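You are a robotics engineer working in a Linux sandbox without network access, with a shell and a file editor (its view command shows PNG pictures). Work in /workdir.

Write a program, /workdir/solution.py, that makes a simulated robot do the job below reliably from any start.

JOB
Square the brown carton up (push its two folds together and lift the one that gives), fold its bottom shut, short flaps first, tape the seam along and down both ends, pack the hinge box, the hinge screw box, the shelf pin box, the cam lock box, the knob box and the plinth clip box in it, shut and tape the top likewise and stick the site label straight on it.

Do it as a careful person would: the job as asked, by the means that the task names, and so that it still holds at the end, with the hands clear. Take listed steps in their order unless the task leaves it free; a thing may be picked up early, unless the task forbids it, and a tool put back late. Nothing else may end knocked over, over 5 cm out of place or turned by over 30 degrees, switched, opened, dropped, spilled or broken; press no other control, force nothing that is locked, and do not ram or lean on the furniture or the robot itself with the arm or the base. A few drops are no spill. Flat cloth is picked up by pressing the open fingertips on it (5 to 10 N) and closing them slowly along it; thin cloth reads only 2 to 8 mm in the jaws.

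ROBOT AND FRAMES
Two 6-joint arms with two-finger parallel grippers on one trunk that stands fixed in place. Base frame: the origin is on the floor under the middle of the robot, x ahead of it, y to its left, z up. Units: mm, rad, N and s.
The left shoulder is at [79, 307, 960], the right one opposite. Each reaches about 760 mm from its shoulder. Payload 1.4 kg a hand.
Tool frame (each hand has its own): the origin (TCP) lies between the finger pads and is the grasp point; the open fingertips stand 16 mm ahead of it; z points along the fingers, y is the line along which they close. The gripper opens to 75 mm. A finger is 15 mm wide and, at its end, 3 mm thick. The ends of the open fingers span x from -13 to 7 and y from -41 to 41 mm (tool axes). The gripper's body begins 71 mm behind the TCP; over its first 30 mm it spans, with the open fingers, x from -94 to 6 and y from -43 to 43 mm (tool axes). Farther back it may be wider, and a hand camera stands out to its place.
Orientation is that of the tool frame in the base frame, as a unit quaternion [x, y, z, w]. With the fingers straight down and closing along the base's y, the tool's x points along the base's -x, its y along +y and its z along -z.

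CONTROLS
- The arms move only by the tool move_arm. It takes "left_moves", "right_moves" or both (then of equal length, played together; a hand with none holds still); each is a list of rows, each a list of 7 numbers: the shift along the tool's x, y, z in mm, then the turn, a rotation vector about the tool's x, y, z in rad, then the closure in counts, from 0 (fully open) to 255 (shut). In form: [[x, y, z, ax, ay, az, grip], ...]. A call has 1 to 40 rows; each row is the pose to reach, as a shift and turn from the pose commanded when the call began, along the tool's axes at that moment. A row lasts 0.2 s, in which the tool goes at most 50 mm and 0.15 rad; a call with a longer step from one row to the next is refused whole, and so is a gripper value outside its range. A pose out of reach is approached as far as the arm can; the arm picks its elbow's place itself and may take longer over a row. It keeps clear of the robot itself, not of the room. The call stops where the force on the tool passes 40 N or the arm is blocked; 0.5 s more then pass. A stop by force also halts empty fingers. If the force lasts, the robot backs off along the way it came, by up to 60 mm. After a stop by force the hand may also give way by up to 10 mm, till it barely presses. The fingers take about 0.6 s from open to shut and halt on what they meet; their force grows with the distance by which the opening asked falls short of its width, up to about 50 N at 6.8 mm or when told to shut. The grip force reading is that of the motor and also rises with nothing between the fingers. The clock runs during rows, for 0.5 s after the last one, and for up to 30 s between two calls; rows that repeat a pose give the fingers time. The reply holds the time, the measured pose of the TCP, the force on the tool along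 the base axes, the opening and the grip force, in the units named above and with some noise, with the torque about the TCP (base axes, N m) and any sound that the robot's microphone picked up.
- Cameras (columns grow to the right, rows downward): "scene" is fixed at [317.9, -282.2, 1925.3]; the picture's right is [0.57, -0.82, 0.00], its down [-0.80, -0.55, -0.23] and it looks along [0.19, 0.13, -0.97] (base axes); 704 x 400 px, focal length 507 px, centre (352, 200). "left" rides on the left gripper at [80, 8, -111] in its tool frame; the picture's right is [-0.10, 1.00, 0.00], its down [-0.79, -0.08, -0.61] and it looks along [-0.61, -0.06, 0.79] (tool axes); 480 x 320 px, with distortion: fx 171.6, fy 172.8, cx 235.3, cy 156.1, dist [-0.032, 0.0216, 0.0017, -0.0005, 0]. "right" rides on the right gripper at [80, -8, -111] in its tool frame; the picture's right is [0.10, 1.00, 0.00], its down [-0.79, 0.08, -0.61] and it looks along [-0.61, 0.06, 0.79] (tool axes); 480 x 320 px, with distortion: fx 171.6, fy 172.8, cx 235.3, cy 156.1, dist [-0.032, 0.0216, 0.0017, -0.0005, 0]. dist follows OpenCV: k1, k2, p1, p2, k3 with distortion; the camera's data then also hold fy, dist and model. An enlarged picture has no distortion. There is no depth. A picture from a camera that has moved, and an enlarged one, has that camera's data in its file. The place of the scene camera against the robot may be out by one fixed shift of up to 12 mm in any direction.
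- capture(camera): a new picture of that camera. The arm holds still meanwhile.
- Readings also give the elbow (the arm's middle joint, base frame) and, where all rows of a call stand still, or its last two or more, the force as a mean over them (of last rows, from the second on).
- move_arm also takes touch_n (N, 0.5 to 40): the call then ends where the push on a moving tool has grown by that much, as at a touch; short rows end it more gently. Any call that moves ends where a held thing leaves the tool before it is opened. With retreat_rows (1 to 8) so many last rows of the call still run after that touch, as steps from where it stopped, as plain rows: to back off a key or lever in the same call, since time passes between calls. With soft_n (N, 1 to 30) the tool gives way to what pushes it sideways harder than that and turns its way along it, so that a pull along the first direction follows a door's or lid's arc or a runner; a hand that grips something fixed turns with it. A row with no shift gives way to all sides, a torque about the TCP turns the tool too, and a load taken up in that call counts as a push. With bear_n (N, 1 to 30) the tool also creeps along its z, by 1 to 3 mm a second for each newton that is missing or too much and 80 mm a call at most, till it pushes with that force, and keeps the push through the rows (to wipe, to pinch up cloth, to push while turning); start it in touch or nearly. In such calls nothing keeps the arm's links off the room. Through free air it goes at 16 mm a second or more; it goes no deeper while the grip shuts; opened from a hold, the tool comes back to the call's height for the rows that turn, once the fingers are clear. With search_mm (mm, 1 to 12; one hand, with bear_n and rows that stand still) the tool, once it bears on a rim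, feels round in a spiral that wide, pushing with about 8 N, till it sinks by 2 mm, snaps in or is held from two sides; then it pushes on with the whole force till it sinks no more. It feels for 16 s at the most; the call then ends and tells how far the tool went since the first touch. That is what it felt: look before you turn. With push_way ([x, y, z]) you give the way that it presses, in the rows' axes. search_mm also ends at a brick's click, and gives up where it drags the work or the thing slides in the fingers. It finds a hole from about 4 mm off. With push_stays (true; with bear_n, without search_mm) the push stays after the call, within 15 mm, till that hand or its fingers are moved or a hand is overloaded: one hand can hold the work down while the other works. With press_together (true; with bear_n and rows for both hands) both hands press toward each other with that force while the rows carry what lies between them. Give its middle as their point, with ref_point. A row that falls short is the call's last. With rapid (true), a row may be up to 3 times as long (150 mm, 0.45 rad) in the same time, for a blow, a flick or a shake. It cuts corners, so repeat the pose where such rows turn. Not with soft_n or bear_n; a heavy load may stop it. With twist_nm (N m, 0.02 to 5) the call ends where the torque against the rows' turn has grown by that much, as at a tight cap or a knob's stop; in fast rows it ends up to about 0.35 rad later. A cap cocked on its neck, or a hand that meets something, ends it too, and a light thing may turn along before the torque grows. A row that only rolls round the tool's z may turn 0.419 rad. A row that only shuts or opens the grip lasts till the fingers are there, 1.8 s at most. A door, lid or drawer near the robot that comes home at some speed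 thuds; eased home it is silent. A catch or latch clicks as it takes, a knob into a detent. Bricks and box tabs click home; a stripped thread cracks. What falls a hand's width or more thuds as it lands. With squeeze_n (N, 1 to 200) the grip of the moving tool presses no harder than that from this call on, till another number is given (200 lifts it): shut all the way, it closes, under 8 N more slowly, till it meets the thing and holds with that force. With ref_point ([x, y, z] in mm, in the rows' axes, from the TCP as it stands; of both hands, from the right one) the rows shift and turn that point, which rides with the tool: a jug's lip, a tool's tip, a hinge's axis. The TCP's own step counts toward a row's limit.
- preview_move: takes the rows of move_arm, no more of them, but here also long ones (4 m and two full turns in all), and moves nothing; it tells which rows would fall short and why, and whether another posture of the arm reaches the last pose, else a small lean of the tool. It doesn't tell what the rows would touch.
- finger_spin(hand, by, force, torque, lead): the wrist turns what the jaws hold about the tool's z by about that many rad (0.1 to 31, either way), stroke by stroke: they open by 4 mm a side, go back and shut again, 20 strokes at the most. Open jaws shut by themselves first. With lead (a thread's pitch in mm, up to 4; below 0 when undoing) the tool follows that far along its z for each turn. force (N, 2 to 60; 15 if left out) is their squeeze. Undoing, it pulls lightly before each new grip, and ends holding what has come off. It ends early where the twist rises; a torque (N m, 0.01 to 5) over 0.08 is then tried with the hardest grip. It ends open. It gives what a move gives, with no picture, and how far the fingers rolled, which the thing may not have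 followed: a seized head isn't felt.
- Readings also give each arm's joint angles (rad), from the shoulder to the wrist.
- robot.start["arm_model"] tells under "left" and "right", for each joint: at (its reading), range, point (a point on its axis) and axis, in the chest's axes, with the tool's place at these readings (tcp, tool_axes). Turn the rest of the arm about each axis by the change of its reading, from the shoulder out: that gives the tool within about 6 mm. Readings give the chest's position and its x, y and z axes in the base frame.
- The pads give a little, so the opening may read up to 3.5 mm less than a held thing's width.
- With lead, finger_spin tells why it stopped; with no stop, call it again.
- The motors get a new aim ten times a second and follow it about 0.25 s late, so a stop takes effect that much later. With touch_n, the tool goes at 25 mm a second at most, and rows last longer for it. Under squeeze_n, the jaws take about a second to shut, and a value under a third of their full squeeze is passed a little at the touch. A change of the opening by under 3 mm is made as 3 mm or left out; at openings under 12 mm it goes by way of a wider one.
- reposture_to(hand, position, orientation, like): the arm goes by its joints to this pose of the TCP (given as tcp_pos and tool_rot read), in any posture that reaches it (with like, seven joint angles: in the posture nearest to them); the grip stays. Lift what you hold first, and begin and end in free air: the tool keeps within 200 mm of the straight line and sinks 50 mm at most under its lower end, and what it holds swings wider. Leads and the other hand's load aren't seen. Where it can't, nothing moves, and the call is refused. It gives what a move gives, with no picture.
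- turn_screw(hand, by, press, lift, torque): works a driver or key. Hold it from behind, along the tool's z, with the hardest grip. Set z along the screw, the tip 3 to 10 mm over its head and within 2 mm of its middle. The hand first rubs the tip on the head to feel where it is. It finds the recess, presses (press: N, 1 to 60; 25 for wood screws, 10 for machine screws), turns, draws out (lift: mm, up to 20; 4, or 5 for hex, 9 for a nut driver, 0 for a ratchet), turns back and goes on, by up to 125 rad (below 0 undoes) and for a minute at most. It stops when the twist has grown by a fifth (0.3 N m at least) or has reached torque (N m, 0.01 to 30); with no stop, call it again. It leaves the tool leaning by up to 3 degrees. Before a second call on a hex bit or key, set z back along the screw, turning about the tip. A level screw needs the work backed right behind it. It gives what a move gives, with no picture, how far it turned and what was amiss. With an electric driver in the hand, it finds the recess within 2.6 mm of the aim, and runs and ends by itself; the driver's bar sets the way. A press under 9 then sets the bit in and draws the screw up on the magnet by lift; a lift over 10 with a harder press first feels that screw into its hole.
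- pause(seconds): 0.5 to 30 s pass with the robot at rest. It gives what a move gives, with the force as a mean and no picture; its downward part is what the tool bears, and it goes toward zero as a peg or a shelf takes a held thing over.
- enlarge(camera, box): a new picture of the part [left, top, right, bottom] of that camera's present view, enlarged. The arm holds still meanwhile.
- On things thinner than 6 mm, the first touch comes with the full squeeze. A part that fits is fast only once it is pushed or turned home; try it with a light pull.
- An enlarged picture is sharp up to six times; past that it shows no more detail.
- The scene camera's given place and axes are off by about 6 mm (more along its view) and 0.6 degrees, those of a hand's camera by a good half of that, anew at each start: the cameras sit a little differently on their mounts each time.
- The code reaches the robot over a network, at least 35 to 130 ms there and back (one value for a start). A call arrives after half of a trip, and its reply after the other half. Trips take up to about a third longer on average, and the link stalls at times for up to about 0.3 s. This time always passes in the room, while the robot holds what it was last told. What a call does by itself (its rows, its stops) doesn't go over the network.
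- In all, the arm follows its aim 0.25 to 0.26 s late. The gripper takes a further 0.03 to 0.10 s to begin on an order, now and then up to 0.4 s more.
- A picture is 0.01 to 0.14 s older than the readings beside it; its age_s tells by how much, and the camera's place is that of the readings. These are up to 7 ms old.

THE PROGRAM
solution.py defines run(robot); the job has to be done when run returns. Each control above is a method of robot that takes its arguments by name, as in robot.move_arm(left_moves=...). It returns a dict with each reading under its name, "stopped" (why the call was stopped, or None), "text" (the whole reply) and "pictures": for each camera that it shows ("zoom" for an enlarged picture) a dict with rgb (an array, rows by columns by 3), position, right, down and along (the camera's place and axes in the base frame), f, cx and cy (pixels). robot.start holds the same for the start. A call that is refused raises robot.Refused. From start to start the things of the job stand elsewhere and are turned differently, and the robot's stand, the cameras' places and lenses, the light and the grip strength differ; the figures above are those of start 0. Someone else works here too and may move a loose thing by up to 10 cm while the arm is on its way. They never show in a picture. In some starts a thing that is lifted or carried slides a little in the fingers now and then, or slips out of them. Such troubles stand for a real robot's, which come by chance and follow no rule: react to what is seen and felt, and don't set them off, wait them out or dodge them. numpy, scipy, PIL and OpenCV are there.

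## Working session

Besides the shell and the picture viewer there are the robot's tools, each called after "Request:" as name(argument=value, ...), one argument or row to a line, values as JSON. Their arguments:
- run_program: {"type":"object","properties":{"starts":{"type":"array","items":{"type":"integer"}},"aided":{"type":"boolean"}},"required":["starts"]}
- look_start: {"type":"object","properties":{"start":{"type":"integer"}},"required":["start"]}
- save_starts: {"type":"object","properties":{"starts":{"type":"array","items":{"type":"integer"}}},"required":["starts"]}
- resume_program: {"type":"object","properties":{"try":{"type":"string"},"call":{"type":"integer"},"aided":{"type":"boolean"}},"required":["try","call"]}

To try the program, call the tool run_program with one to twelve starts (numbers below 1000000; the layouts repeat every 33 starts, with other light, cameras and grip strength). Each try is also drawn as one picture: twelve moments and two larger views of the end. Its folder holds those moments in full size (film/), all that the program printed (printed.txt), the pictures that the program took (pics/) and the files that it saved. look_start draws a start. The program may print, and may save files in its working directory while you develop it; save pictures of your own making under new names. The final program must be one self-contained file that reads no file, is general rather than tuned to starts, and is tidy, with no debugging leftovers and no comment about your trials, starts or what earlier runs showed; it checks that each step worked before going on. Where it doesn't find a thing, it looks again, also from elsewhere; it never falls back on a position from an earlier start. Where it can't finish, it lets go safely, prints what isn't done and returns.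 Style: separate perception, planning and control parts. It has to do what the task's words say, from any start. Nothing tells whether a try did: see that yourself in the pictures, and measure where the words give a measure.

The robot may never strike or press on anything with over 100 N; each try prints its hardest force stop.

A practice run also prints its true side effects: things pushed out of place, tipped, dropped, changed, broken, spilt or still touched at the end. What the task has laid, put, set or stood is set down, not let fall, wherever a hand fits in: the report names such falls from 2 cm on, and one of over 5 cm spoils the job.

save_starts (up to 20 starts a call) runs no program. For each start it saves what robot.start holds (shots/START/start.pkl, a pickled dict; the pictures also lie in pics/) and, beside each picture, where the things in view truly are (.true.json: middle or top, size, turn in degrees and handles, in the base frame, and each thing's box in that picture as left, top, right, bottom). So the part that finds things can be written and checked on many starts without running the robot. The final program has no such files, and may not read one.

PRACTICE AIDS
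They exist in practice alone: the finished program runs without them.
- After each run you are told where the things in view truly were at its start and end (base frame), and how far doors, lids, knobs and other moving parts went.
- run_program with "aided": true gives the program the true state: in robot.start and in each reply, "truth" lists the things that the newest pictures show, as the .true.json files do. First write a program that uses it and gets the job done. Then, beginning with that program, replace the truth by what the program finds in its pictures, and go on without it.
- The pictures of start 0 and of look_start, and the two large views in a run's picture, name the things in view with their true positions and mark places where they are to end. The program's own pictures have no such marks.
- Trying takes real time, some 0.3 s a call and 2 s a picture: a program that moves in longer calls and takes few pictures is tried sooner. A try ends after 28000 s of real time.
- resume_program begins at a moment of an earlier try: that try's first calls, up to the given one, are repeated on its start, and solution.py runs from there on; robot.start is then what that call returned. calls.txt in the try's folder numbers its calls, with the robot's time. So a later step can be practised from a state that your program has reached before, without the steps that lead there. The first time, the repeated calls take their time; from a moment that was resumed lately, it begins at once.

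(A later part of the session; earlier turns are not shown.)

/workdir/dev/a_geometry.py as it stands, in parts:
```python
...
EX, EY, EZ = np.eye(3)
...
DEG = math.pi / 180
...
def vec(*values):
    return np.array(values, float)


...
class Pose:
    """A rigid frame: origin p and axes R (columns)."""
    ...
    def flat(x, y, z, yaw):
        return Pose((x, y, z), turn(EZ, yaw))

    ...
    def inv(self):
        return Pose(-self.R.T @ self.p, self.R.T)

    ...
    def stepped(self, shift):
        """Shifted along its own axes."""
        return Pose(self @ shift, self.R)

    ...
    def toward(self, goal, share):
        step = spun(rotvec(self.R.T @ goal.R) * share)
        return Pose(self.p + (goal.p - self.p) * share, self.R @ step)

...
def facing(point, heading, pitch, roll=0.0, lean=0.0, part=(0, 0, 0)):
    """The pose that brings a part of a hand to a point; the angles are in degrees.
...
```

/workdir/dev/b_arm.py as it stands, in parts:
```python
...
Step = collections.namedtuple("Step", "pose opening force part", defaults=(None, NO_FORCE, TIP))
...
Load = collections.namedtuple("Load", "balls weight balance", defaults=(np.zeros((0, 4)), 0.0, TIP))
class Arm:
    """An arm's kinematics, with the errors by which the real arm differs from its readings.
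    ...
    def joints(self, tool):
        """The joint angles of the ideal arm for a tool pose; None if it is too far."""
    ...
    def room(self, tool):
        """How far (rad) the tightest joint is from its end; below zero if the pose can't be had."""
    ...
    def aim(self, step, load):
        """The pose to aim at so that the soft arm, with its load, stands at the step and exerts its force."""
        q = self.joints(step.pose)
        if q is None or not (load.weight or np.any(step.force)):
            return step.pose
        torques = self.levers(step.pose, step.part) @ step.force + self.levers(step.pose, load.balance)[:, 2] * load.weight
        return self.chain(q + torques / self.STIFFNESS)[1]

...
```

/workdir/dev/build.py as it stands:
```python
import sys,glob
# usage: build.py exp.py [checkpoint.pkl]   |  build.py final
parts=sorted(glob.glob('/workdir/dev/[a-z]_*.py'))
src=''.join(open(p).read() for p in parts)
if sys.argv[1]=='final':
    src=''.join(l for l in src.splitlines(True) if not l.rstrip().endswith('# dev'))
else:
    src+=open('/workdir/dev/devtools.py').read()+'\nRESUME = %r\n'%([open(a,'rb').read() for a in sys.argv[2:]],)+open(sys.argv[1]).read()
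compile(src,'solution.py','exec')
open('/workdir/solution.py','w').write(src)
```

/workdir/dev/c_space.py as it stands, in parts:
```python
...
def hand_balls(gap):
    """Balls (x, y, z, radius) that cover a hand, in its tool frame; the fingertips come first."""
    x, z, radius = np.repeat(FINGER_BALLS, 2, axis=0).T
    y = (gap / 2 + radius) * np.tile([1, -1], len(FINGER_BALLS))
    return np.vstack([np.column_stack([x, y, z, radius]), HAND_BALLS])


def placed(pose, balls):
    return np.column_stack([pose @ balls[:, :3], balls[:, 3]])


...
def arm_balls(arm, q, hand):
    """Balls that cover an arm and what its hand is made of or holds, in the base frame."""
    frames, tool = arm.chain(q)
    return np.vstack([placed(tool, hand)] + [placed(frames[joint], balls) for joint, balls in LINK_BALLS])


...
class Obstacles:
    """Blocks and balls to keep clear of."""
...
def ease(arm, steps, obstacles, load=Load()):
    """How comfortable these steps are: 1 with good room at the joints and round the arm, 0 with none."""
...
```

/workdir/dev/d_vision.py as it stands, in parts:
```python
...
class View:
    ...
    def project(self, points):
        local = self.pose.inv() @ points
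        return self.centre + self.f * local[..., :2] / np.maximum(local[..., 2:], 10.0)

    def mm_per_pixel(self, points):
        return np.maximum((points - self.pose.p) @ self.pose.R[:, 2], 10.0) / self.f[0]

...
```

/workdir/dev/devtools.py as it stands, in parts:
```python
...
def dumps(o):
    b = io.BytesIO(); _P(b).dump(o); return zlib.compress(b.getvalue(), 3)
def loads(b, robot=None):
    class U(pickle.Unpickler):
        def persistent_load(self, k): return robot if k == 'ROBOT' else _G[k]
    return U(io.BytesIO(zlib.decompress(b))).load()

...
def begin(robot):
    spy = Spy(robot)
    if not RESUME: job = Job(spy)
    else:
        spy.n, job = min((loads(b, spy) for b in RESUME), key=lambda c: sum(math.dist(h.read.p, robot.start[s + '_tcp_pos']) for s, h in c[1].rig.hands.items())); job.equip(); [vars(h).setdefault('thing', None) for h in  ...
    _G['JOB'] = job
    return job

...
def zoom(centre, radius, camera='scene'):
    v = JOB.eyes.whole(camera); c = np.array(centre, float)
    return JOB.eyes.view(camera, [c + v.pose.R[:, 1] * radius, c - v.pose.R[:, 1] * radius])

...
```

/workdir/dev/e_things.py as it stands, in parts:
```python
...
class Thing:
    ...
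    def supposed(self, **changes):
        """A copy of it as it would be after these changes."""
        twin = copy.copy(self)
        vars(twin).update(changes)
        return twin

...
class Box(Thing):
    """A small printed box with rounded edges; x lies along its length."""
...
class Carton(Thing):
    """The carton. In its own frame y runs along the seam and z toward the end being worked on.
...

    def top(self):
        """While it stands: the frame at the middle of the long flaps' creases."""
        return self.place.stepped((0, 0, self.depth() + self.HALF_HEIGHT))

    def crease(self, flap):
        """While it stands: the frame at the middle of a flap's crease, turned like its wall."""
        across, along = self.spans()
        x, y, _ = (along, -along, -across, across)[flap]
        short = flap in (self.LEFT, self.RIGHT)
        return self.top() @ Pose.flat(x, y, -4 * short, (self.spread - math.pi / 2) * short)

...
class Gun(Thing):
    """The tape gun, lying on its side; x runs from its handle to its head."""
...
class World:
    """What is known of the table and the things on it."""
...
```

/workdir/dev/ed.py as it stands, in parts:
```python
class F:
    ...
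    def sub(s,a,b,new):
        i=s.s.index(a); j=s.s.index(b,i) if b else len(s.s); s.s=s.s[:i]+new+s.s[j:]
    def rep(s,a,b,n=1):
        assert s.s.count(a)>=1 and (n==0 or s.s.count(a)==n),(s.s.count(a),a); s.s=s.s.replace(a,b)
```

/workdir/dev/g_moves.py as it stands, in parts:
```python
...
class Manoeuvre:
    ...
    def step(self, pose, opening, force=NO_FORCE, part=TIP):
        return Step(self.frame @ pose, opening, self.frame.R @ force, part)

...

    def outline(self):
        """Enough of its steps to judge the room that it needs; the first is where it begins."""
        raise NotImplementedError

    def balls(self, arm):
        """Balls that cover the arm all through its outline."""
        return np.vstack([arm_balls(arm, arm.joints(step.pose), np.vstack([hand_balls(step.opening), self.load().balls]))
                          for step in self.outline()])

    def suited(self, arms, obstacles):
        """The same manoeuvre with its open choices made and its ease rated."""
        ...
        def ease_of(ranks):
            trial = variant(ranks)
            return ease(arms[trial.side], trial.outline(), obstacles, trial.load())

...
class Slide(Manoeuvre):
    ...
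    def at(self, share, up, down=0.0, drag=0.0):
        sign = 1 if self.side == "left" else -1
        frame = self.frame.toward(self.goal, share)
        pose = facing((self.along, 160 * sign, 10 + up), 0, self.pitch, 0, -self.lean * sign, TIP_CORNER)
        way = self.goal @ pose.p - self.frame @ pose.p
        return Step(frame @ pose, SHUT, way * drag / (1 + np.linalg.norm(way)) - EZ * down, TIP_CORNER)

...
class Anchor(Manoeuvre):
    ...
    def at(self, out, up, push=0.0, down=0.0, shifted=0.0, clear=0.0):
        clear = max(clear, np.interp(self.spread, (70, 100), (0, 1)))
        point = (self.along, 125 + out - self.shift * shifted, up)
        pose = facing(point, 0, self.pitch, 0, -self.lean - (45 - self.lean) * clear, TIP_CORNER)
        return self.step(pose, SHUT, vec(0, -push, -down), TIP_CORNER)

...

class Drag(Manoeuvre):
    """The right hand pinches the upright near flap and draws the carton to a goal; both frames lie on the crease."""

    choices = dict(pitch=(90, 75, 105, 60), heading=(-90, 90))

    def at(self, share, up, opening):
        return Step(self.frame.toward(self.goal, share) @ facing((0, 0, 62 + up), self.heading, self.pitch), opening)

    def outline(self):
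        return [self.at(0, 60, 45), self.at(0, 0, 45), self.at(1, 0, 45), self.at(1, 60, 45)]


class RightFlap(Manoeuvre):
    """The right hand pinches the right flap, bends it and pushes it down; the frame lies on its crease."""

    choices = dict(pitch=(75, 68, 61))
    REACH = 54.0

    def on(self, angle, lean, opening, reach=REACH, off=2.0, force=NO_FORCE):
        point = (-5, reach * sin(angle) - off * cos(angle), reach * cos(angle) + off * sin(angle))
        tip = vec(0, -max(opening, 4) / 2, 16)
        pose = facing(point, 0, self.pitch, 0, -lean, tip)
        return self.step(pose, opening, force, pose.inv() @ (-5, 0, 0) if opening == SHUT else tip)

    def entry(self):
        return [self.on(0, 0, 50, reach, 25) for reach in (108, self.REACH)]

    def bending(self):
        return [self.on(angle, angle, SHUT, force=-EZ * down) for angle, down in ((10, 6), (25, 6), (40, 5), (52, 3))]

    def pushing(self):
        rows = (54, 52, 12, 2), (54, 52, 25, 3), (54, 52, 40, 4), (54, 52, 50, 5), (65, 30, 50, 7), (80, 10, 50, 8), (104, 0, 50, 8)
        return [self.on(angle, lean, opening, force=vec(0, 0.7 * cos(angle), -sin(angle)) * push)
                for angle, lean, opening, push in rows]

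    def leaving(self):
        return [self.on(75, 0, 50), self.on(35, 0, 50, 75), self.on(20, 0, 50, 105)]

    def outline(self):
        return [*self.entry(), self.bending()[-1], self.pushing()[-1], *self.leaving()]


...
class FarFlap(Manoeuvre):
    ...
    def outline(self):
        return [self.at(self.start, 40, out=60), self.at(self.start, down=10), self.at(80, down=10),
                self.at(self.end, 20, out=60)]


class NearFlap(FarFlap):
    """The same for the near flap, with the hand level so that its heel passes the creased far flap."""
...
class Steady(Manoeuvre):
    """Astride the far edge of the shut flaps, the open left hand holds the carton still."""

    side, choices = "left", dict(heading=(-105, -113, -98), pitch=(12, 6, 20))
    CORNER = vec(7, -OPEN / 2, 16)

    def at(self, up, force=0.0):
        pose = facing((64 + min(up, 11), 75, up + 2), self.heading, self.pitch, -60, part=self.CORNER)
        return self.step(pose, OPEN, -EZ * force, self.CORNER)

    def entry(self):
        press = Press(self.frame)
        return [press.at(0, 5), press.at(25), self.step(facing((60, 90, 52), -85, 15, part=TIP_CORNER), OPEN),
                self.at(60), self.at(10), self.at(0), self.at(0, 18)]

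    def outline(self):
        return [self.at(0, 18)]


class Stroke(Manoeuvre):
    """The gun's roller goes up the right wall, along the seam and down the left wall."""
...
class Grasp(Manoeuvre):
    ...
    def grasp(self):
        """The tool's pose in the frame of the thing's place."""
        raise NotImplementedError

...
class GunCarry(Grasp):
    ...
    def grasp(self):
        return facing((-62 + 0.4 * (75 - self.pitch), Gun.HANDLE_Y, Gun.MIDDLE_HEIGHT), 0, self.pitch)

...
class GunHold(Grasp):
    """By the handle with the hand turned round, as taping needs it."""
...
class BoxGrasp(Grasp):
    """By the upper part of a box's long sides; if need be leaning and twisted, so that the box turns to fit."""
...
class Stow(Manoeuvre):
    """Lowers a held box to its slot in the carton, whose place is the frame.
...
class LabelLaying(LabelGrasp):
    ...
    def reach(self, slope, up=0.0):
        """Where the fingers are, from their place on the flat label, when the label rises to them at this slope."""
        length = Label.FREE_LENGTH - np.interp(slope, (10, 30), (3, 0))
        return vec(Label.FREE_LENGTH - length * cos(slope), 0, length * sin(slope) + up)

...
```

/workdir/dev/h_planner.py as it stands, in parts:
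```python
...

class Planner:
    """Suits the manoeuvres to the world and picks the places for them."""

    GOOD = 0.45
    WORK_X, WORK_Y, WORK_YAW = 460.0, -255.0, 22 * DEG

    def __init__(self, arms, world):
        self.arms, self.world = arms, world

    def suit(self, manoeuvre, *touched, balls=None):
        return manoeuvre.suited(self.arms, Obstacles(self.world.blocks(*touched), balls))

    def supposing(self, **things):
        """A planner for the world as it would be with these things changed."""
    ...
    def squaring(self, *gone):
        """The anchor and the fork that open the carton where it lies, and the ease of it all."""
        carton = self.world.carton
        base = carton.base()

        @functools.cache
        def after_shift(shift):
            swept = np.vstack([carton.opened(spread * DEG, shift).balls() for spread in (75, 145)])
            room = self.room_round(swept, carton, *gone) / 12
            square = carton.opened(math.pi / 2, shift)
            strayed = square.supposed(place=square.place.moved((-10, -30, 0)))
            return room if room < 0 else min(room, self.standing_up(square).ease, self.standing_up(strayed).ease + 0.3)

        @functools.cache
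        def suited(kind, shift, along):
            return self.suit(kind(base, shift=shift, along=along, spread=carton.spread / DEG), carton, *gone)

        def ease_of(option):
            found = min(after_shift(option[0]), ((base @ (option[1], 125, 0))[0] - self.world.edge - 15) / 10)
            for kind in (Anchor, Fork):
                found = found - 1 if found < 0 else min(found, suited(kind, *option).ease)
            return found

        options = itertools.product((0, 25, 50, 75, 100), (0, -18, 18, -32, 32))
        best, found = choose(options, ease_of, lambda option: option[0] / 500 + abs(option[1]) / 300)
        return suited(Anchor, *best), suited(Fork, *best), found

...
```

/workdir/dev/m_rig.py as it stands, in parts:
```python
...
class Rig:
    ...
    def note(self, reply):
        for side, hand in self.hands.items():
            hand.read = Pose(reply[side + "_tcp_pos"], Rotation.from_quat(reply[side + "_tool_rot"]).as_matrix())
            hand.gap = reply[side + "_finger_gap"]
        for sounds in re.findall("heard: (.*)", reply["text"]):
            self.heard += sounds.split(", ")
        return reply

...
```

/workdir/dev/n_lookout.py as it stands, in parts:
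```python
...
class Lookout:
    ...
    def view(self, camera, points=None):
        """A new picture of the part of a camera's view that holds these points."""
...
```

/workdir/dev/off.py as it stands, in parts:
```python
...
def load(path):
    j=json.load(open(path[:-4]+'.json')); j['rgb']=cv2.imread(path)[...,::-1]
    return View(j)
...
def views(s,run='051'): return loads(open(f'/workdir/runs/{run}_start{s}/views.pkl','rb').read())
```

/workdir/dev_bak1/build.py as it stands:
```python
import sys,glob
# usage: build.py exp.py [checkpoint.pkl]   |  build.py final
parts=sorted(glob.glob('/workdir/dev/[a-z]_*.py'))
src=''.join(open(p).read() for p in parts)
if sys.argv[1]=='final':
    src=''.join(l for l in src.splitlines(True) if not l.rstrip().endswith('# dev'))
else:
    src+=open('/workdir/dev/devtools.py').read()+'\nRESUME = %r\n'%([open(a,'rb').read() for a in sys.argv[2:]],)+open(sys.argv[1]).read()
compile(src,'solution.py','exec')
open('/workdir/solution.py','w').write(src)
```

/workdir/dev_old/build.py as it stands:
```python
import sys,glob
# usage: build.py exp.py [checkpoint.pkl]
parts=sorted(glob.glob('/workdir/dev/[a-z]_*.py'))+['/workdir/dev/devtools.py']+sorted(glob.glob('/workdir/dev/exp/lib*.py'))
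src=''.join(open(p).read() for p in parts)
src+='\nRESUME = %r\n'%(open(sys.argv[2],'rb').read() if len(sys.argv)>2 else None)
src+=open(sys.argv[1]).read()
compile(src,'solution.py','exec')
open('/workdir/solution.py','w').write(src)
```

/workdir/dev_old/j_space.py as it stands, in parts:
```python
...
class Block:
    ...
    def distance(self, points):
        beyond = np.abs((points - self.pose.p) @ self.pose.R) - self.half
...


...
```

```bash
cd /workdir/dev && grep -B1 -h "leant\|would meet" ../runs/073_start*/log.txt | cut -c1-170 | head -50; sed -n '/^def hand_balls/,/^def plan_way/p' c_space.py; sed -n '/^def ease/,$p' c_space.py
```

```text
   roller (133, -35, 41) arms 40 3,1,6 trim 1,0,-4 push [ 0.9 -6.3 -2.3]
   !! 242 the left forearm leant on something, up to 5 N
   roller (133, -44, 40) arms 39 5,0,9 trim -1,0,-7 push [ 0.8 -6.5 -3.8]
   !! 243 the left forearm leant on something, up to 5 N | heard: snap
--
   roller (112, 12, 42) arms 46 -1,-2,0 trim 4,6,0 push [-0.4  1.1 -6.7]
   !! 560 the left forearm leant on something, up to 5 N
--
   roller (133, -35, 41) arms 41 2,0,2 trim 1,0,-4 push [ 0.5 -5.8 -1.3]
   !! 230 the left forearm leant on something, up to 4 N
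--
   roller (112, 12, 42) arms 38 0,1,0 trim 4,6,0 push [ 0.8 -0.3 -7.3]
   !! 554 right hand out of reach: row 8 (row 8: the arm would meet the other arm; short by 7.0 mm and 0.0 rad)
TROUBLE 554 right hand out of reach, approached as far as the arm can: row 8 (row 8: the arm would meet the other arm; short by 7.0 mm and 0.0 rad)
    truth: carton 536,-228,792 yaw -68.0 tilt 90, btf 90, fbf 90, ftf 90, lbf 90, ltf 90, lw 90
   !! 556 left hand out of reach: row 1 (row 1: the arm would meet the other arm; short by 35.0 mm and 0.087 rad)
   !! 558 the left forearm leant on something, up to 10 N | heard: snap
--
   roller (133, -44, 40) arms 41 0,0,-1 trim -1,0,-4 push [ 0.5 -5.8 -0.8]
   !! 630 the left forearm leant on something, up to 6 N | heard: snap
def hand_balls(gap):
    """Balls (x, y, z, radius) that cover a hand, in its tool frame; the fingertips come first."""
    x, z, radius = np.repeat(FINGER_BALLS, 2, axis=0).T
    y = (gap / 2 + radius) * np.tile([1, -1], len(FINGER_BALLS))
    return np.vstack([np.column_stack([x, y, z, radius]), HAND_BALLS])


def placed(pose, balls):
    return np.column_stack([pose @ balls[:, :3], balls[:, 3]])


LINK_BALLS = ((1, np.array([(0, 0, 180, 44), (0, 0, 264, 50)])),
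              (2, np.array([(37, 0, 60, 38), (86, 0, 60, 38), (135, 0, 60, 38), (191, 0, 60, 38), (245, 0, 60, 45)])),
              (3, np.array([(74, 0, 0, 40), (74, 0, 65, 42)])))


def arm_balls(arm, q, hand):
    """Balls that cover an arm and what its hand is made of or holds, in the base frame."""
    frames, tool = arm.chain(q)
    return np.vstack([placed(tool, hand)] + [placed(frames[joint], balls) for joint, balls in LINK_BALLS])


def arm_parts(arm, q, tool, gap):
    """Groups of balls whose hulls hide what lies behind an arm; the fingers and the palm come first."""
    frames, hand = arm.chain(q)[0], placed(tool, hand_balls(gap))
    upper, fore, wrist = (placed(frames[joint], balls) for joint, balls in LINK_BALLS)
    return [hand[0:20:2], hand[1:20:2], hand[12:27], hand[27:], np.vstack([hand[20:22], wrist[:1]]),
            np.vstack([wrist, fore[-1:]]), np.vstack([fore, upper[-1:]]), np.vstack([upper, (*arm.base, 55)])]


def balls_at(points, radius):
    return np.column_stack([points, np.full(len(points), radius)])


class Obstacles:
    """Blocks and balls to keep clear of."""

    def __init__(self, blocks, balls=None):
        self.axes = np.array([block.pose.R for block in blocks])
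        self.shifts = np.array([[block.pose.p @ block.pose.R] for block in blocks])
        self.halves, self.balls = np.array([[block.half] for block in blocks]), balls

    def gaps(self, balls):
        """The distance of each ball from the nearest obstacle."""
        beyond = np.abs(balls[:, :3] @ self.axes - self.shifts) - self.halves
        gaps = (np.linalg.norm(np.maximum(beyond, 0), axis=-1) + np.minimum(beyond.max(-1), 0)).min(0)
        if self.balls is not None:
            gaps = np.minimum(gaps, (spatial.distance.cdist(balls[:, :3], self.balls[:, :3]) - self.balls[:, 3]).min(1))
        return gaps - balls[:, 3]


def plan_way(arm, start, goal, hand, obstacles, margin):
def ease(arm, steps, obstacles, load=Load()):
    """How comfortable these steps are: 1 with good room at the joints and round the arm, 0 with none."""
    score = 1.0
    for step in steps:
        score = min(score, arm.room(step.pose) / (12 * DEG))
        if score < 0:
            return score - 1
    for step in steps:
        balls = arm_balls(arm, arm.joints(step.pose), np.vstack([hand_balls(step.opening), load.balls]))
        room = (obstacles.gaps(balls) / wanted_gaps(balls)).min()
        score = min(score, room, arm.room(arm.aim(step, load)) / (6 * DEG))
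        if score < -1:
            return -1.0
    return score


def choose(options, ease_of, cost):
    """The option that is easiest, less its cost; and its ease."""
    best, best_value, best_ease = None, -math.inf, -math.inf
    for option in sorted(options, key=cost):
        if 1 - cost(option) <= best_value:
            break
        found = ease_of(option)
        if found - cost(option) > best_value:
            best, best_value, best_ease = option, found - cost(option), found
    return best, best_ease
```

```bash
cd /workdir/dev && grep -l "leant" ../runs/073_start*/log.txt; grep -n "HAND_BALLS =" -A4 c_space.py; cat > /tmp/t.py <<'E'
exec(open('/workdir/dev/off.py').read()); exec(open('/workdir/dev/devtools.py').read())
g=GunHold(Pose(),pitch=105).grasp()
def gap(A,B):
    d=spatial.distance.cdist(A[:,:3],B[:,:3])-A[:,3:]-B[:,3]; i,j=np.unravel_index(d.argmin(),d.shape); return f'{d[i,j]:.0f}(r{i},l{j})'
for cp in ('073_start8/cp_19','073_start1/cp_09'):
    n,job=loads(open(f'/workdir/runs/{cp}.pkl','rb').read()); P=job.planner; c=job.world.carton; L,R=P.arms['left'],P.arms['right']
    k=Stroke(c.top(),grasp=g); print(cp,len(hand_balls(0)),len(k.load().balls))
    for h,p in ((-105,12),(-113,12),(-98,12),(-105,6),(-105,20),(-113,20),(-105,30),(-113,30),(-120,30)):
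        s=Steady(c.top(),heading=h,pitch=p).at(0,18)
        if L.joints(s.pose) is None: continue
        LB=arm_balls(L,L.joints(s.pose),hand_balls(75)); LA=arm_balls(L,L.joints(L.aim(s,Load())),hand_balls(75))
        out=[]
        for row in (*k.LAST_CORNER[1:],k.SINKING[-1],*k.CUTTING[1:],k.LEAVING[1]):
            RB=arm_balls(R,R.joints(k.at(*row).pose),hand_balls(22)); GB=placed(k.at(*row).pose,k.load().balls)
            out.append(f'{gap(RB,LB)} g{gap(GB,LB)} a{gap(RB,LA)}')
        print(h,p,round(L.room(s.pose)/DEG),' | '.join(out))
E
python3 /tmp/t.py
```

```text
../runs/073_start1/log.txt
../runs/073_start3/log.txt
../runs/073_start7/log.txt
../runs/073_start8/log.txt
16:HAND_BALLS = np.array([(-44, 0, -90, 32), (-44, 0, -125, 32), (-12, 24, -74, 19), (-12, -24, -74, 19),
17-                       (-77, 24, -74, 19), (-77, -24, -74, 19), (-80, 0, -88, 16),
18-                       (10, 0, -112, 12), (45, 0, -112, 12), (80, 0, -112, 21)], float)
19-
20-
073_start8/cp_19 30 14
-105 12 38 46(r18,l32) g29(r13,l32) a56(r18,l31) | 52(r18,l32) g28(r13,l33) a48(r18,l32) | 60(r18,l33) g30(r13,l33) a53(r18,l32) | 75(r18,l33) g40(r0,l13) a79(r18,l32) | 68(r18,l32) g50(r6,l13) a89(r10,l32)
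-113 12 28 51(r18,l32) g35(r13,l32) a68(r18,l31) | 52(r18,l32) g31(r13,l32) a56(r18,l31) | 65(r18,l31) g34(r13,l33) a55(r18,l32) | 81(r18,l33) g48(r0,l13) a84(r18,l32) | 78(r16,l32) g57(r6,l13) a100(r10,l32)
-98 12 45 42(r18,l32) g25(r13,l32) a46(r18,l32) | 43(r18,l33) g20(r13,l33) a41(r18,l32) | 55(r18,l33) g25(r13,l34) a47(r18,l33) | 70(r18,l33) g29(r9,l29) a73(r18,l32) | 60(r18,l32) g43(r6,l13) a79(r16,l32)
-105 6 36 49(r18,l32) g35(r13,l32) a62(r18,l31) | 48(r18,l32) g28(r13,l32) a52(r18,l31) | 57(r18,l33) g30(r13,l33) a52(r18,l32) | 79(r18,l33) g36(r6,l29) a83(r18,l32) | 78(r16,l32) g51(r6,l13) a101(r10,l32)
-105 20 39 47(r18,l32) g25(r13,l33) a46(r18,l32) | 51(r18,l33) g22(r13,l33) a44(r18,l32) | 67(r19,l33) g32(r13,l34) a52(r18,l33) | 75(r18,l33) g39(r0,l13) a76(r18,l33) | 58(r18,l32) g49(r6,l13) a75(r16,l32)
-113 20 23 47(r18,l32) g30(r13,l32) a57(r18,l32) | 53(r18,l31) g28(r13,l33) a49(r18,l32) | 67(r18,l31) g35(r13,l33) a55(r18,l31) | 77(r18,l33) g47(r0,l13) a79(r18,l32) | 68(r18,l32) g56(r6,l13) a89(r10,l32)
-105 30 30 43(r18,l33) g15(r13,l33) a38(r18,l32) | 52(r18,l33) g20(r13,l33) a41(r18,l32) | 67(r19,l34) g31(r5,l29) a51(r18,l33) | 71(r18,l34) g31(r5,l29) a66(r18,l33) | 50(r18,l32) g45(r13,l33) a64(r16,l32)
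-113 30 8 41(r18,l32) g25(r13,l33) a50(r18,l32) | 46(r18,l31) g21(r13,l33) a42(r18,l32) | 57(r18,l31) g33(r13,l33) a49(r18,l31) | 71(r18,l33) g44(r1,l13) a73(r18,l32) | 63(r18,l32) g56(r6,l13) a83(r16,l32)
073_start1/cp_09 30 14
-105 12 34 36(r18,l32) g38(r13,l32) a56(r16,l32) | 32(r18,l32) g24(r13,l33) a40(r18,l32) | 35(r18,l33) g16(r13,l33) a34(r18,l32) | 66(r18,l33) g40(r0,l13) a76(r18,l32) | 75(r16,l32) g50(r6,l13) a97(r14,l32)
-113 12 19 47(r18,l32) g49(r13,l32) a72(r16,l32) | 35(r18,l32) g33(r13,l32) a55(r16,l32) | 39(r18,l32) g20(r13,l33) a41(r18,l32) | 72(r18,l33) g48(r0,l13) a85(r16,l32) | 88(r16,l32) g57(r6,l13) a114(r14,l32)
-98 12 41 32(r18,l32) g36(r13,l32) a46(r18,l32) | 27(r18,l33) g19(r13,l33) a31(r18,l32) | 31(r18,l33) g15(r13,l33) a31(r18,l32) | 63(r18,l33) g29(r9,l29) a71(r18,l32) | 69(r24,l32) g43(r6,l13) a88(r14,l32)
-105 6 32 43(r18,l32) g43(r6,l13) a66(r16,l32) | 33(r18,l32) g30(r13,l32) a51(r18,l32) | 37(r18,l33) g21(r13,l33) a37(r18,l32) | 73(r18,l33) g36(r6,l29) a82(r18,l32) | 83(r16,l32) g51(r6,l13) a109(r14,l32)
-105 20 30 32(r18,l32) g29(r13,l33) a47(r18,l32) | 28(r18,l33) g13(r13,l33) a32(r18,l32) | 36(r18,l33) g14(r13,l33) a31(r18,l32) | 61(r18,l33) g39(r0,l13) a71(r18,l32) | 69(r16,l32) g49(r6,l13) a88(r14,l32)
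-113 20 3 47(r18,l32) g47(r12,l33) a71(r16,l32) | 34(r18,l32) g29(r13,l33) a54(r16,l32) | 36(r18,l32) g15(r13,l33) a39(r18,l32) | 67(r18,l33) g47(r0,l13) a82(r2,l34) | 81(r2,l34) g56(r6,l13) a114(r14,l32)
-105 30 12 28(r18,l33) g19(r13,l33) a44(r16,l32) | 22(r18,l33) g4(r13,l33) a28(r18,l32) | 33(r18,l33) g9(r13,l33) a25(r18,l32) | 53(r18,l33) g31(r5,l29) a63(r16,l33) | 58(r2,l34) g50(r6,l13) a85(r14,l32)
```

```bash
cd /workdir/dev && grep -n "def wanted_gaps" -A6 c_space.py; cat > /tmp/t.py <<'E'
exec(open('/workdir/dev/off.py').read()); exec(open('/workdir/dev/devtools.py').read())
g=GunHold(Pose(),pitch=105).grasp()
def gap(A,B):
    return (spatial.distance.cdist(A[:,:3],B[:,:3])-A[:,3:]-B[:,3]).min()
L,R=Arm('left'),Arm('right')
for shut,x,y in ((False,455,-260),(True,470,-270)):
  for yaw in (17,22,26):
    c=Carton().supposed(lying=False,spread=math.pi/2,other_end_shut=shut,place=Pose.flat(x,y,740,yaw*DEG))
    k=Stroke(c.top(),grasp=g); rows=(*k.SECOND_HALF[-2:],*k.LAST_CORNER,*k.SINKING[::2],*k.CUTTING,*k.LEAVING[:2])
    RB=np.vstack([arm_balls(R,R.joints(k.at(*r).pose),hand_balls(22)) for r in rows]); GB=np.vstack([placed(k.at(*r).pose,k.load().balls) for r in rows])
    print('shut',shut,'yaw',yaw)
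    for al in (0,25):
      out=[]
      for h,p in ((-105,12),(-113,12),(-105,4),(-113,4),(-120,4),(-105,-4),(-113,-4)):
        s=Steady(c.top().stepped((0,al,0)),heading=h,pitch=p).at(0,18)
        if L.joints(s.pose) is None: out.append(f'{h},{p}: --'); continue
        LB=arm_balls(L,L.joints(s.pose),hand_balls(75))
        out.append(f'{h},{p}: j{L.room(s.pose)/DEG:.0f} h{gap(RB,LB):.0f} g{gap(GB,LB[30:]):.0f}/{gap(GB,LB[:30]):.0f} t{(LB[:,2]-LB[:,3]).min()-740:.0f}')
      print('  ',al,' | '.join(out))
E
python3 /tmp/t.py
```

```text
128:def wanted_gaps(balls):
129-    return np.clip(0.6 * balls[:, 3], 6, 25)
130-
131-
132-def ease(arm, steps, obstacles, load=Load()):
133-    """How comfortable these steps are: 1 with good room at the joints and round the arm, 0 with none."""
134-    score = 1.0
shut False yaw 17
   0 -105,12: j28 h29 g15/37 t122 | -113,12: j2 h35 g25/38 t122 | -105,4: j30 h33 g25/34 t108 | -113,4: j13 h37 g36/38 t108 | -120,4: -- | -105,-4: j30 h35 g35/27 t90 | -113,-4: j9 h53 g56/38 t90
   25 -105,12: j31 h39 g27/33 t122 | -113,12: j19 h42 g27/33 t122 | -105,4: j29 h41 g32/33 t108 | -113,4: j20 h45 g38/33 t108 | -120,4: j6 h48 g48/34 t108 | -105,-4: j29 h43 g40/33 t90 | -113,-4: j20 h50 g49/34 t90
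shut False yaw 22
   0 -105,12: j38 h48 g29/37 t122 | -113,12: j27 h50 g33/38 t122 | -105,4: j36 h48 g34/34 t108 | -113,4: j27 h54 g40/38 t108 | -120,4: j15 h57 g45/39 t108 | -105,-4: j31 h50 g38/27 t90 | -113,-4: j27 h58 g47/38 t90
   25 -105,12: j36 h55 g42/33 t122 | -113,12: j28 h59 g42/33 t122 | -105,4: j34 h57 g43/33 t108 | -113,4: j26 h61 g48/33 t108 | -120,4: j19 h65 g50/34 t108 | -105,-4: j26 h59 g46/33 t90 | -113,-4: j26 h64 g51/34 t90
shut False yaw 26
   0 -105,12: j42 h64 g43/37 t122 | -113,12: j34 h67 g47/38 t122 | -105,4: j41 h63 g45/34 t108 | -113,4: j32 h70 g52/38 t108 | -120,4: j24 h74 g54/39 t108 | -105,-4: j27 h66 g47/27 t90 | -113,-4: j32 h72 g54/38 t90
   25 -105,12: j41 h70 g53/33 t122 | -113,12: j32 h76 g57/33 t122 | -105,4: j39 h72 g54/33 t108 | -113,4: j30 h77 g60/33 t108 | -120,4: j23 h80 g63/34 t108 | -105,-4: j22 h74 g56/33 t90 | -113,-4: j26 h80 g60/34 t90
shut True yaw 17
   0 -105,12: j13 h29 g13/37 t39 | -113,12: -- | -105,4: j13 h34 g26/34 t25 | -113,4: -- | -120,4: -- | -105,-4: j-2 h48 g55/27 t7 | -113,-4: --
   25 -105,12: j27 h38 g25/33 t39 | -113,12: j-1 h43 g29/33 t39 | -105,4: j26 h40 g30/33 t25 | -113,4: j3 h47 g42/33 t25 | -120,4: -- | -105,-4: j18 h45 g44/33 t7 | -113,-4: --
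shut True yaw 22
   0 -105,12: j31 h46 g28/37 t39 | -113,12: j11 h50 g33/38 t39 | -105,4: j30 h47 g33/34 t25 | -113,4: j11 h55 g42/38 t25 | -120,4: -- | -105,-4: j23 h50 g39/27 t7 | -113,-4: j-6 h68 g66/38 t7
   25 -105,12: j36 h56 g37/33 t39 | -113,12: j26 h59 g42/33 t39 | -105,4: j34 h56 g41/33 t25 | -113,4: j26 h61 g47/33 t25 | -120,4: j7 h65 g52/34 t25 | -105,-4: j25 h60 g45/33 t7 | -113,-4: j18 h65 g54/34 t7
shut True yaw 26
   0 -105,12: j41 h62 g41/37 t39 | -113,12: j27 h68 g47/38 t39 | -105,4: j40 h63 g44/34 t25 | -113,4: j26 h69 g52/38 t25 | -120,4: j8 h74 g56/39 t25 | -105,-4: j26 h66 g46/27 t7 | -113,-4: j18 h73 g56/38 t7
   25 -105,12: j41 h72 g49/33 t39 | -113,12: j32 h76 g55/33 t39 | -105,4: j34 h72 g53/33 t25 | -113,4: j30 h77 g58/33 t25 | -120,4: j23 h81 g63/34 t25 | -105,-4: j20 h74 g54/33 t7 | -113,-4: j26 h80 g60/34 t7
```

```bash
cd /workdir/dev && cat > exp/b.py <<'E'
def run(robot):
    job = begin(robot); job.rig.note(robot.start)
    v = job.eyes.view('right'); s = zoom(job.rig.right.at @ vec(-60, 0, 0), 150); l = job.eyes.view('left')
    open('views.pkl', 'wb').write(dumps((job.rig.hands, [v, s, l])))
E
python3 build.py exp/b.py ../runs/073_start8/cp_19.pkl
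```

```text
(no output)
```

Request:
resume_program(
  try="073_start8",
  call=554,
  aided=true,
)

```text
start 8: the program ran to its end; ended at 892 s after 3 calls; force stops 0; side effects: site carton front top is still touched; site tape gun is still touched; picture: runs/078_start8/film.png
truly, at the start (base frame, mm): brown carton middle [458.0, -141.0, 742.0], turned -69.0 degrees; hinge box middle [373.0, 278.0, 758.0], turned 46.0 degrees; brown carton inside top [417.0, -157.0, 828.0], turned -69.0 degrees; hinge screw box middle [375.0, 152.0, 756.0], turned 43.0 degrees; shelf pin box middle [346.0, 41.0, 754.0], turned -177.0 degrees; cam lock box middle [499.0, 262.0, 757.0], turned 135.0 degrees; knob box middle [540.0, 157.0, 759.0], turned -104.0 degrees; plinth clip box middle [502.0, 60.0, 757.0], turned -76.0 degrees; site label middle [648.0, 104.0, 815.0], turned -82.0 degrees; brown carton left bottom flap middle [362.0, -140.0, 749.0], turned to 0.0 degrees (shut 90.0, open 0.0); brown carton front bottom flap middle [371.0, -175.0, 742.0], turned to 0.0 degrees (shut 90.0, open 0.0); brown carton left wall middle [446.0, -108.0, 749.0], turned to 2.0 degrees (shut 90.0, open 0.0); brown carton back bottom flap middle [431.0, -333.0, 752.0], turned to 0.0 degrees (shut 90.0, open 0.0); brown carton back wall middle [519.0, -300.0, 752.0], turned to 178.0 degrees (shut 90.0, open 0.0); brown carton left top flap middle [530.0, -76.0, 749.0], turned to 0.0 degrees (shut 90.0, open 0.0); brown carton front top flap middle [546.0, -108.0, 742.0], turned to 0.0 degrees (shut 90.0, open 0.0)
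truly, at the end (base frame, mm): brown carton middle [536.0, -228.0, 792.0], turned -68.0 degrees; hinge box middle [452.0, -337.0, 765.0], turned 22.0 degrees; hinge screw box middle [514.0, -318.0, 763.0], turned 22.0 degrees; shelf pin box middle [426.0, -268.0, 757.0], turned 22.0 degrees; knob box middle [429.0, -275.0, 797.0], turned -161.0 degrees; plinth clip box middle [485.0, -264.0, 797.0], turned -157.0 degrees; site label middle [648.0, 104.0, 815.0], turned -82.0 degrees; red tape gun middle [377.0, -61.0, 989.0], turned -68.0 degrees; brown carton left top flap middle [425.0, -188.0, 839.0], turned to 90.0 degrees (shut 90.0, open 0.0); brown carton left wall middle [409.0, -147.0, 792.0], turned to 90.5 degrees (shut 90.0, open 0.0); brown carton front top flap middle [496.0, -244.0, 843.0], turned to 90.3 degrees (shut 90.0, open 0.0); brown carton left bottom flap middle [425.0, -188.0, 745.0], turned to 89.7 degrees (shut 90.0, open 0.0); brown carton front bottom flap middle [496.0, -244.0, 742.0], turned to 90.0 degrees (shut 90.0, open 0.0); brown carton back top flap middle [414.0, -276.0, 843.0], turned to 90.2 degrees (shut 90.0, open 0.0); brown carton back bottom flap middle [414.0, -276.0, 742.0], turned to 90.0 degrees (shut 90.0, open 0.0); brown carton back wall middle [374.0, -292.0, 792.0], turned to 89.5 degrees (shut 90.0, open 0.0)
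truly, parts that move: brown carton left bottom flap turns from 90 (shut) to 0 (open) degrees: 0 at the start, 0 to 153 on the way, 89.7 at the end; brown carton front bottom flap turns from 90 (shut) to 0 (open) degrees: 0 at the start, -1.5 to 90.3 on the way, 90 at the end; brown carton left wall turns from 90 (shut) to 0 (open) degrees: 2 at the start, 2 to 135 on the way, 90.5 at the end; brown carton back bottom flap turns from 90 (shut) to 0 (open) degrees: 0 at the start, -1.8 to 90.4 on the way, 90 at the end; brown carton back wall turns from 90 (shut) to 0 (open) degrees: 178 at the start, 45 to 178 on the way, 89.5 at the end; brown carton left top flap turns from 90 (shut) to 0 (open) degrees: 0 at the start, -0.1 to 151.4 on the way, 90 at the end; brown carton front top flap turns from 90 (shut) to 0 (open) degrees: 0 at the start, -4.8 to 90.3 on the way, 90.3 at the end; brown carton back top flap turns from 90 (shut) to 0 (open) degrees: 0 at the start, -1.2 to 90.3 on the way, 90.2 at the end
```

```bash
cd /workdir/dev && cat > /tmp/t.py <<'E'
exec(open('/workdir/dev/off.py').read()); exec(open('/workdir/dev/devtools.py').read())
H,(v,s,l)=loads(open('/workdir/runs/078_start8/views.pkl','rb').read())
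g=GunHold(Pose(),pitch=105).grasp()
im=cv2.resize(s.rgb[...,::-1],None,fx=1.4,fy=1.4); im0=im.copy()
for B,col in ((H['left'].balls(),(0,255,0)),(H['right'].balls(),(255,255,0)),(placed(H['right'].at,Gun.load(g.inv()).balls),(0,255,255))):
    for b in B:
        p=s.project(b[:3])*1.4; cv2.circle(im,(int(p[0]),int(p[1])),int(1.4*b[3]/s.mm_per_pixel(b[:3])),col,1)
cv2.imwrite('/tmp/m.png',np.hstack([im0,im]))
print(H['left'].balls()[30:], placed(H['right'].at,Gun.load(g.inv()).balls)[-2:], H['right'].balls()[16:27])
E
python3 /tmp/t.py
```

```text
[[ 222.4  204.4 1023.5   44. ]
 [ 290.1  164.5 1053.1   50. ]
 [ 350.5  128.9 1060.5   38. ]
 [ 376.3  113.7 1021.7   38. ]
 [ 402.1   98.6  982.9   38. ]
 [ 431.5   81.2  938.5   38. ]
 [ 460.    64.5  895.8   45. ]
 [ 520.    29.1  870.9   40. ]
 [ 538.9   18.   932.1   42. ]] [[ 339.7   23.4 1053.2   18. ]
 [ 331.3   43.4 1073.8   18. ]] [[ 311.9   27.3 1040.    13. ]
 [ 322.8   -4.4 1074.    13. ]
 [ 308.    42.8 1058.5   11. ]
 [ 318.    13.7 1089.7   11. ]
 [ 276.8   -7.3 1052.5   32. ]
 [ 242.7  -13.3 1057.9   32. ]
 [ 287.5  -12.  1011.1   19. ]
 [ 298.4  -43.8 1045.3   19. ]
 [ 286.3   35.4 1055.6   19. ]
 [ 297.2    3.5 1089.8   19. ]
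 [ 278.1   19.2 1076.9   16. ]]
```

View /tmp/m.png

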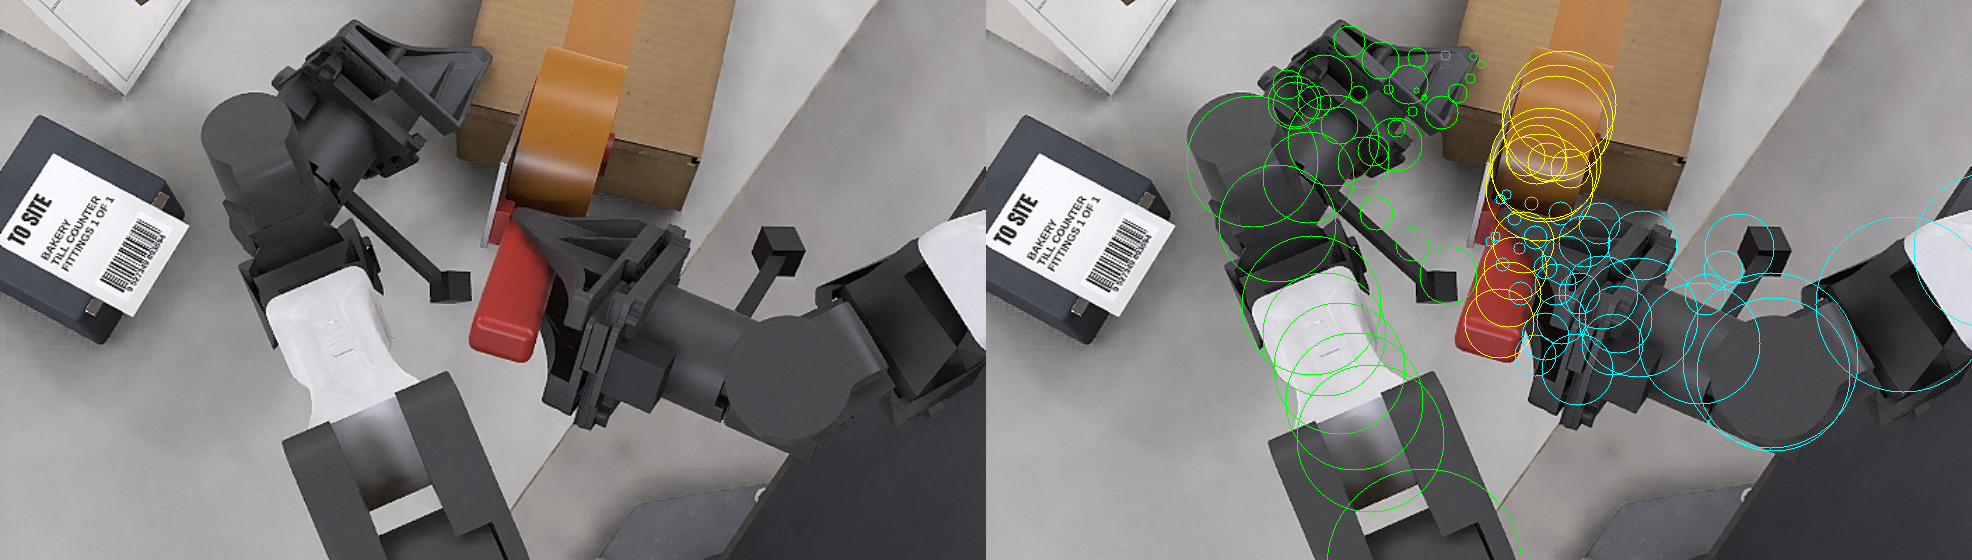

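```bash
cd /workdir/dev && python3 - <<'E'
from ed import *
with F('c_space.py') as f:
    f.rep("(2, np.array([(37, 0, 60, 38), (86, 0, 60, 38), (135, 0, 60, 38), (191, 0, 60, 38), (245, 0, 60, 45)])),",
          "(2, np.array([(40, 20, 58, 42), (40, -20, 58, 42), (95, 0, 52, 52), (145, 0, 55, 46), (195, 0, 58, 42),\n                            (245, 0, 60, 45)])),")
with F('g_moves.py') as f:
    f.rep('dict(heading=(-105, -113, -98), pitch=(12, 6, 20))','dict(heading=(-112, -105, -118, -98), pitch=(8, 13))')
    f.rep("facing((64 + min(up, 11), 75, up + 2)","facing((64 + min(up, 11), 93, up + 2)")
    f.rep("facing((60, 90, 52), -85","facing((60, 100, 52), -85")
    f.rep('''    def outline(self):
        return [self.at(0, 18)]''','''    def outline(self):
        return [self.at(0, 18)]

    def reaches(self):
        return [self.at(60)]''')
    f.rep('''    def balls(self, arm):''','''    def reaches(self):
        """More steps that have to be within reach."""
        return []

    def balls(self, arm):''')
    f.rep('''            return ease(arms[trial.side], trial.outline(), obstacles, trial.load())''','''            arm = arms[trial.side]
            return min([ease(arm, trial.outline(), obstacles, trial.load()),
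                        *(arm.room(step.pose) / (12 * DEG) for step in trial.reaches())])''')
    f.sub("class Drag(","class RightFlap(",'''class Drag(Manoeuvre):
    """A hand pinches the upright near flap, from above or at its end, and draws the carton to a goal.

    Both frames lie on the crease.
    """

    choices = dict(side=("right", "left"), pitch=(90, 75, 12, 60))

    def at(self, share, back, opening):
        pose = facing((0, 97 * (self.pitch < 45), 62), -90, self.pitch, part=EZ * back)
        return Step(self.frame.toward(self.goal, share) @ pose, opening)

    def outline(self):
        return [self.at(0, 55, 45), self.at(0, 0, 45), self.at(1, 0, 45), self.at(1, 55, 45)]


''')
    f.rep("self.at(self.start, 40, out=60)","self.at(self.start, 40, out=55)")
    f.rep("self.at(self.end, 20, out=60)","self.at(self.end, 20, out=50)")
with F('h_planner.py') as f:
    f.rep("    WORK_X, WORK_Y, WORK_YAW = 460.0, -255.0, 22 * DEG\n","")
    f.rep('''class Planner:''','''@functools.cache
def handling(left, right, x, y, z, yaw, shut):
    """How easily the arms do their most awkward work on a carton that stands at this place of a bare table."""
    carton = Carton().standing(Pose.flat(x, y, z, yaw), shut)
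    arms, stand = {"left": left, "right": right}, Obstacles(World.STAND)
    stroke = Stroke(carton.top(), grasp=GunHold(None, pitch=105).grasp())
    manoeuvres = [NearFlap(carton.crease(Carton.NEAR), start=0), RightFlap(carton.crease(Carton.RIGHT)), stroke]
    if shut:
        grasp = BoxGrasp(None, box=Box(*Box.KINDS[0]), pitch=84, lean=0, twist=0).grasp()
        manoeuvres += [Stow(carton.place, slot=Pose.flat(30, 0, 7, -math.pi / 2), grasp=grasp)]
    found = min(manoeuvre.suited(arms, stand).ease for manoeuvre in manoeuvres)
    if found > 0:
        found = min(found, Steady(carton.top()).suited(arms, Obstacles(World.STAND, stroke.balls(right) + (0, 0, 0, 10))).ease)
    return found


class Planner:''')
with F('e_things.py') as f:
    f.rep('''    def top(self):''','''    def standing(self, place, other_end_shut):
        return self.supposed(lying=False, spread=math.pi / 2, place=place, other_end_shut=other_end_shut)

    def top(self):''')
E
cat > /tmp/t.py <<'E'
exec(open('/workdir/dev/off.py').read()); exec(open('/workdir/dev/devtools.py').read())
L,R=Arm('left'),Arm('right'); t=time.time()
for shut in (False,True):
    print('shut',shut)
    for y in (-225,-240,-255,-270,-285,-300,-315):
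        print(y,' | '.join(' '.join(f'{max(-9,handling(L,R,x,y,740,yaw*DEG,shut)*10):2.0f}' for x in range(415,506,15)) for yaw in (18,21,24,27)))
print(time.time()-t)
E
python3 /tmp/t.py
```

```text
shut False
-225 -2 -2 -3 -3 -1 -1 -0 |  2  1  1  1  1  2  2 |  5  5  4  4  4  4  5 |  9  8  8  8  8  8 -9
-240  1 -0 -0  0  2  1  2 |  3  4  3  3  3  5  4 |  8  7  7  7  6  7  2 | 10 10 10 10 10  7 -9
-255  3  2  2  3  3  4  5 |  6  6  5  5  6  5  6 |  9  9  9  9  9  9 -9 | 10 10 10 10  9  5 -9
-270  5  4  5  7  6  7  8 |  9  8  8  8  9  8  3 | 10 10 10 10 10  7 -9 | 10 10 10 10  8  1 -9
-285  7  7  8  7  9  9  6 | 10 10 10 10 10  8 -9 | 10 10 10 10  9  4 -9 | 10 10 10  9  6 -9 -9
-300 10 10  9 10 10  9  1 | 10 10 10 10 10  6 -9 | 10 10 10 10  7 -9 -9 | 10 10 10  7  4 -9 -9
-315 10 10 10 10 10  7 -9 | 10 10 10 10  8  2 -9 | 10 10 10  8  5 -9 -9 | 10 10  8  5 -9 -9 -9
shut True
-225 -4 -4 -4 -4 -4 -3 -4 | -9 -1 -1 -1 -1 -1 -0 | -9  0  2  2  2  2  2 | -9 -9  1  3  4  6  5
-240 -2 -2 -3 -2 -2 -3 -1 |  1  1  1  0  1  1  2 | -9  2  4  5  3  5  4 | -9  0  2  4  6  7  8
-255  0 -1  1 -0  1  0  3 |  3  4  3  4  3  4  3 |  2  3  5  7  7  7  7 |  0  2  4  6  7  9 10
-270  3  2  2  2  2  3  3 |  5  6  5  6  6  5  6 |  3  5  7  8  9  9  8 |  2  4  5  7  9 10 10
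-285  4  5  5  6  5  4  6 |  6  7  8  8  9  7  7 |  5  7  8 10 10 10 10 |  4  6  7  9 10 10 10
-300  8  7  8  6  8  7  7 |  8 10 10 10  9 10  9 |  7  8 10 10 10 10 10 |  6  7  9 10 10 10 10
-315 10 10  8  9  8 10 -9 | 10 10 10 10 10 10 10 |  9 10 10 10 10 10 10 |  8  9 10 10 10 10 10
18.11022925376892
```

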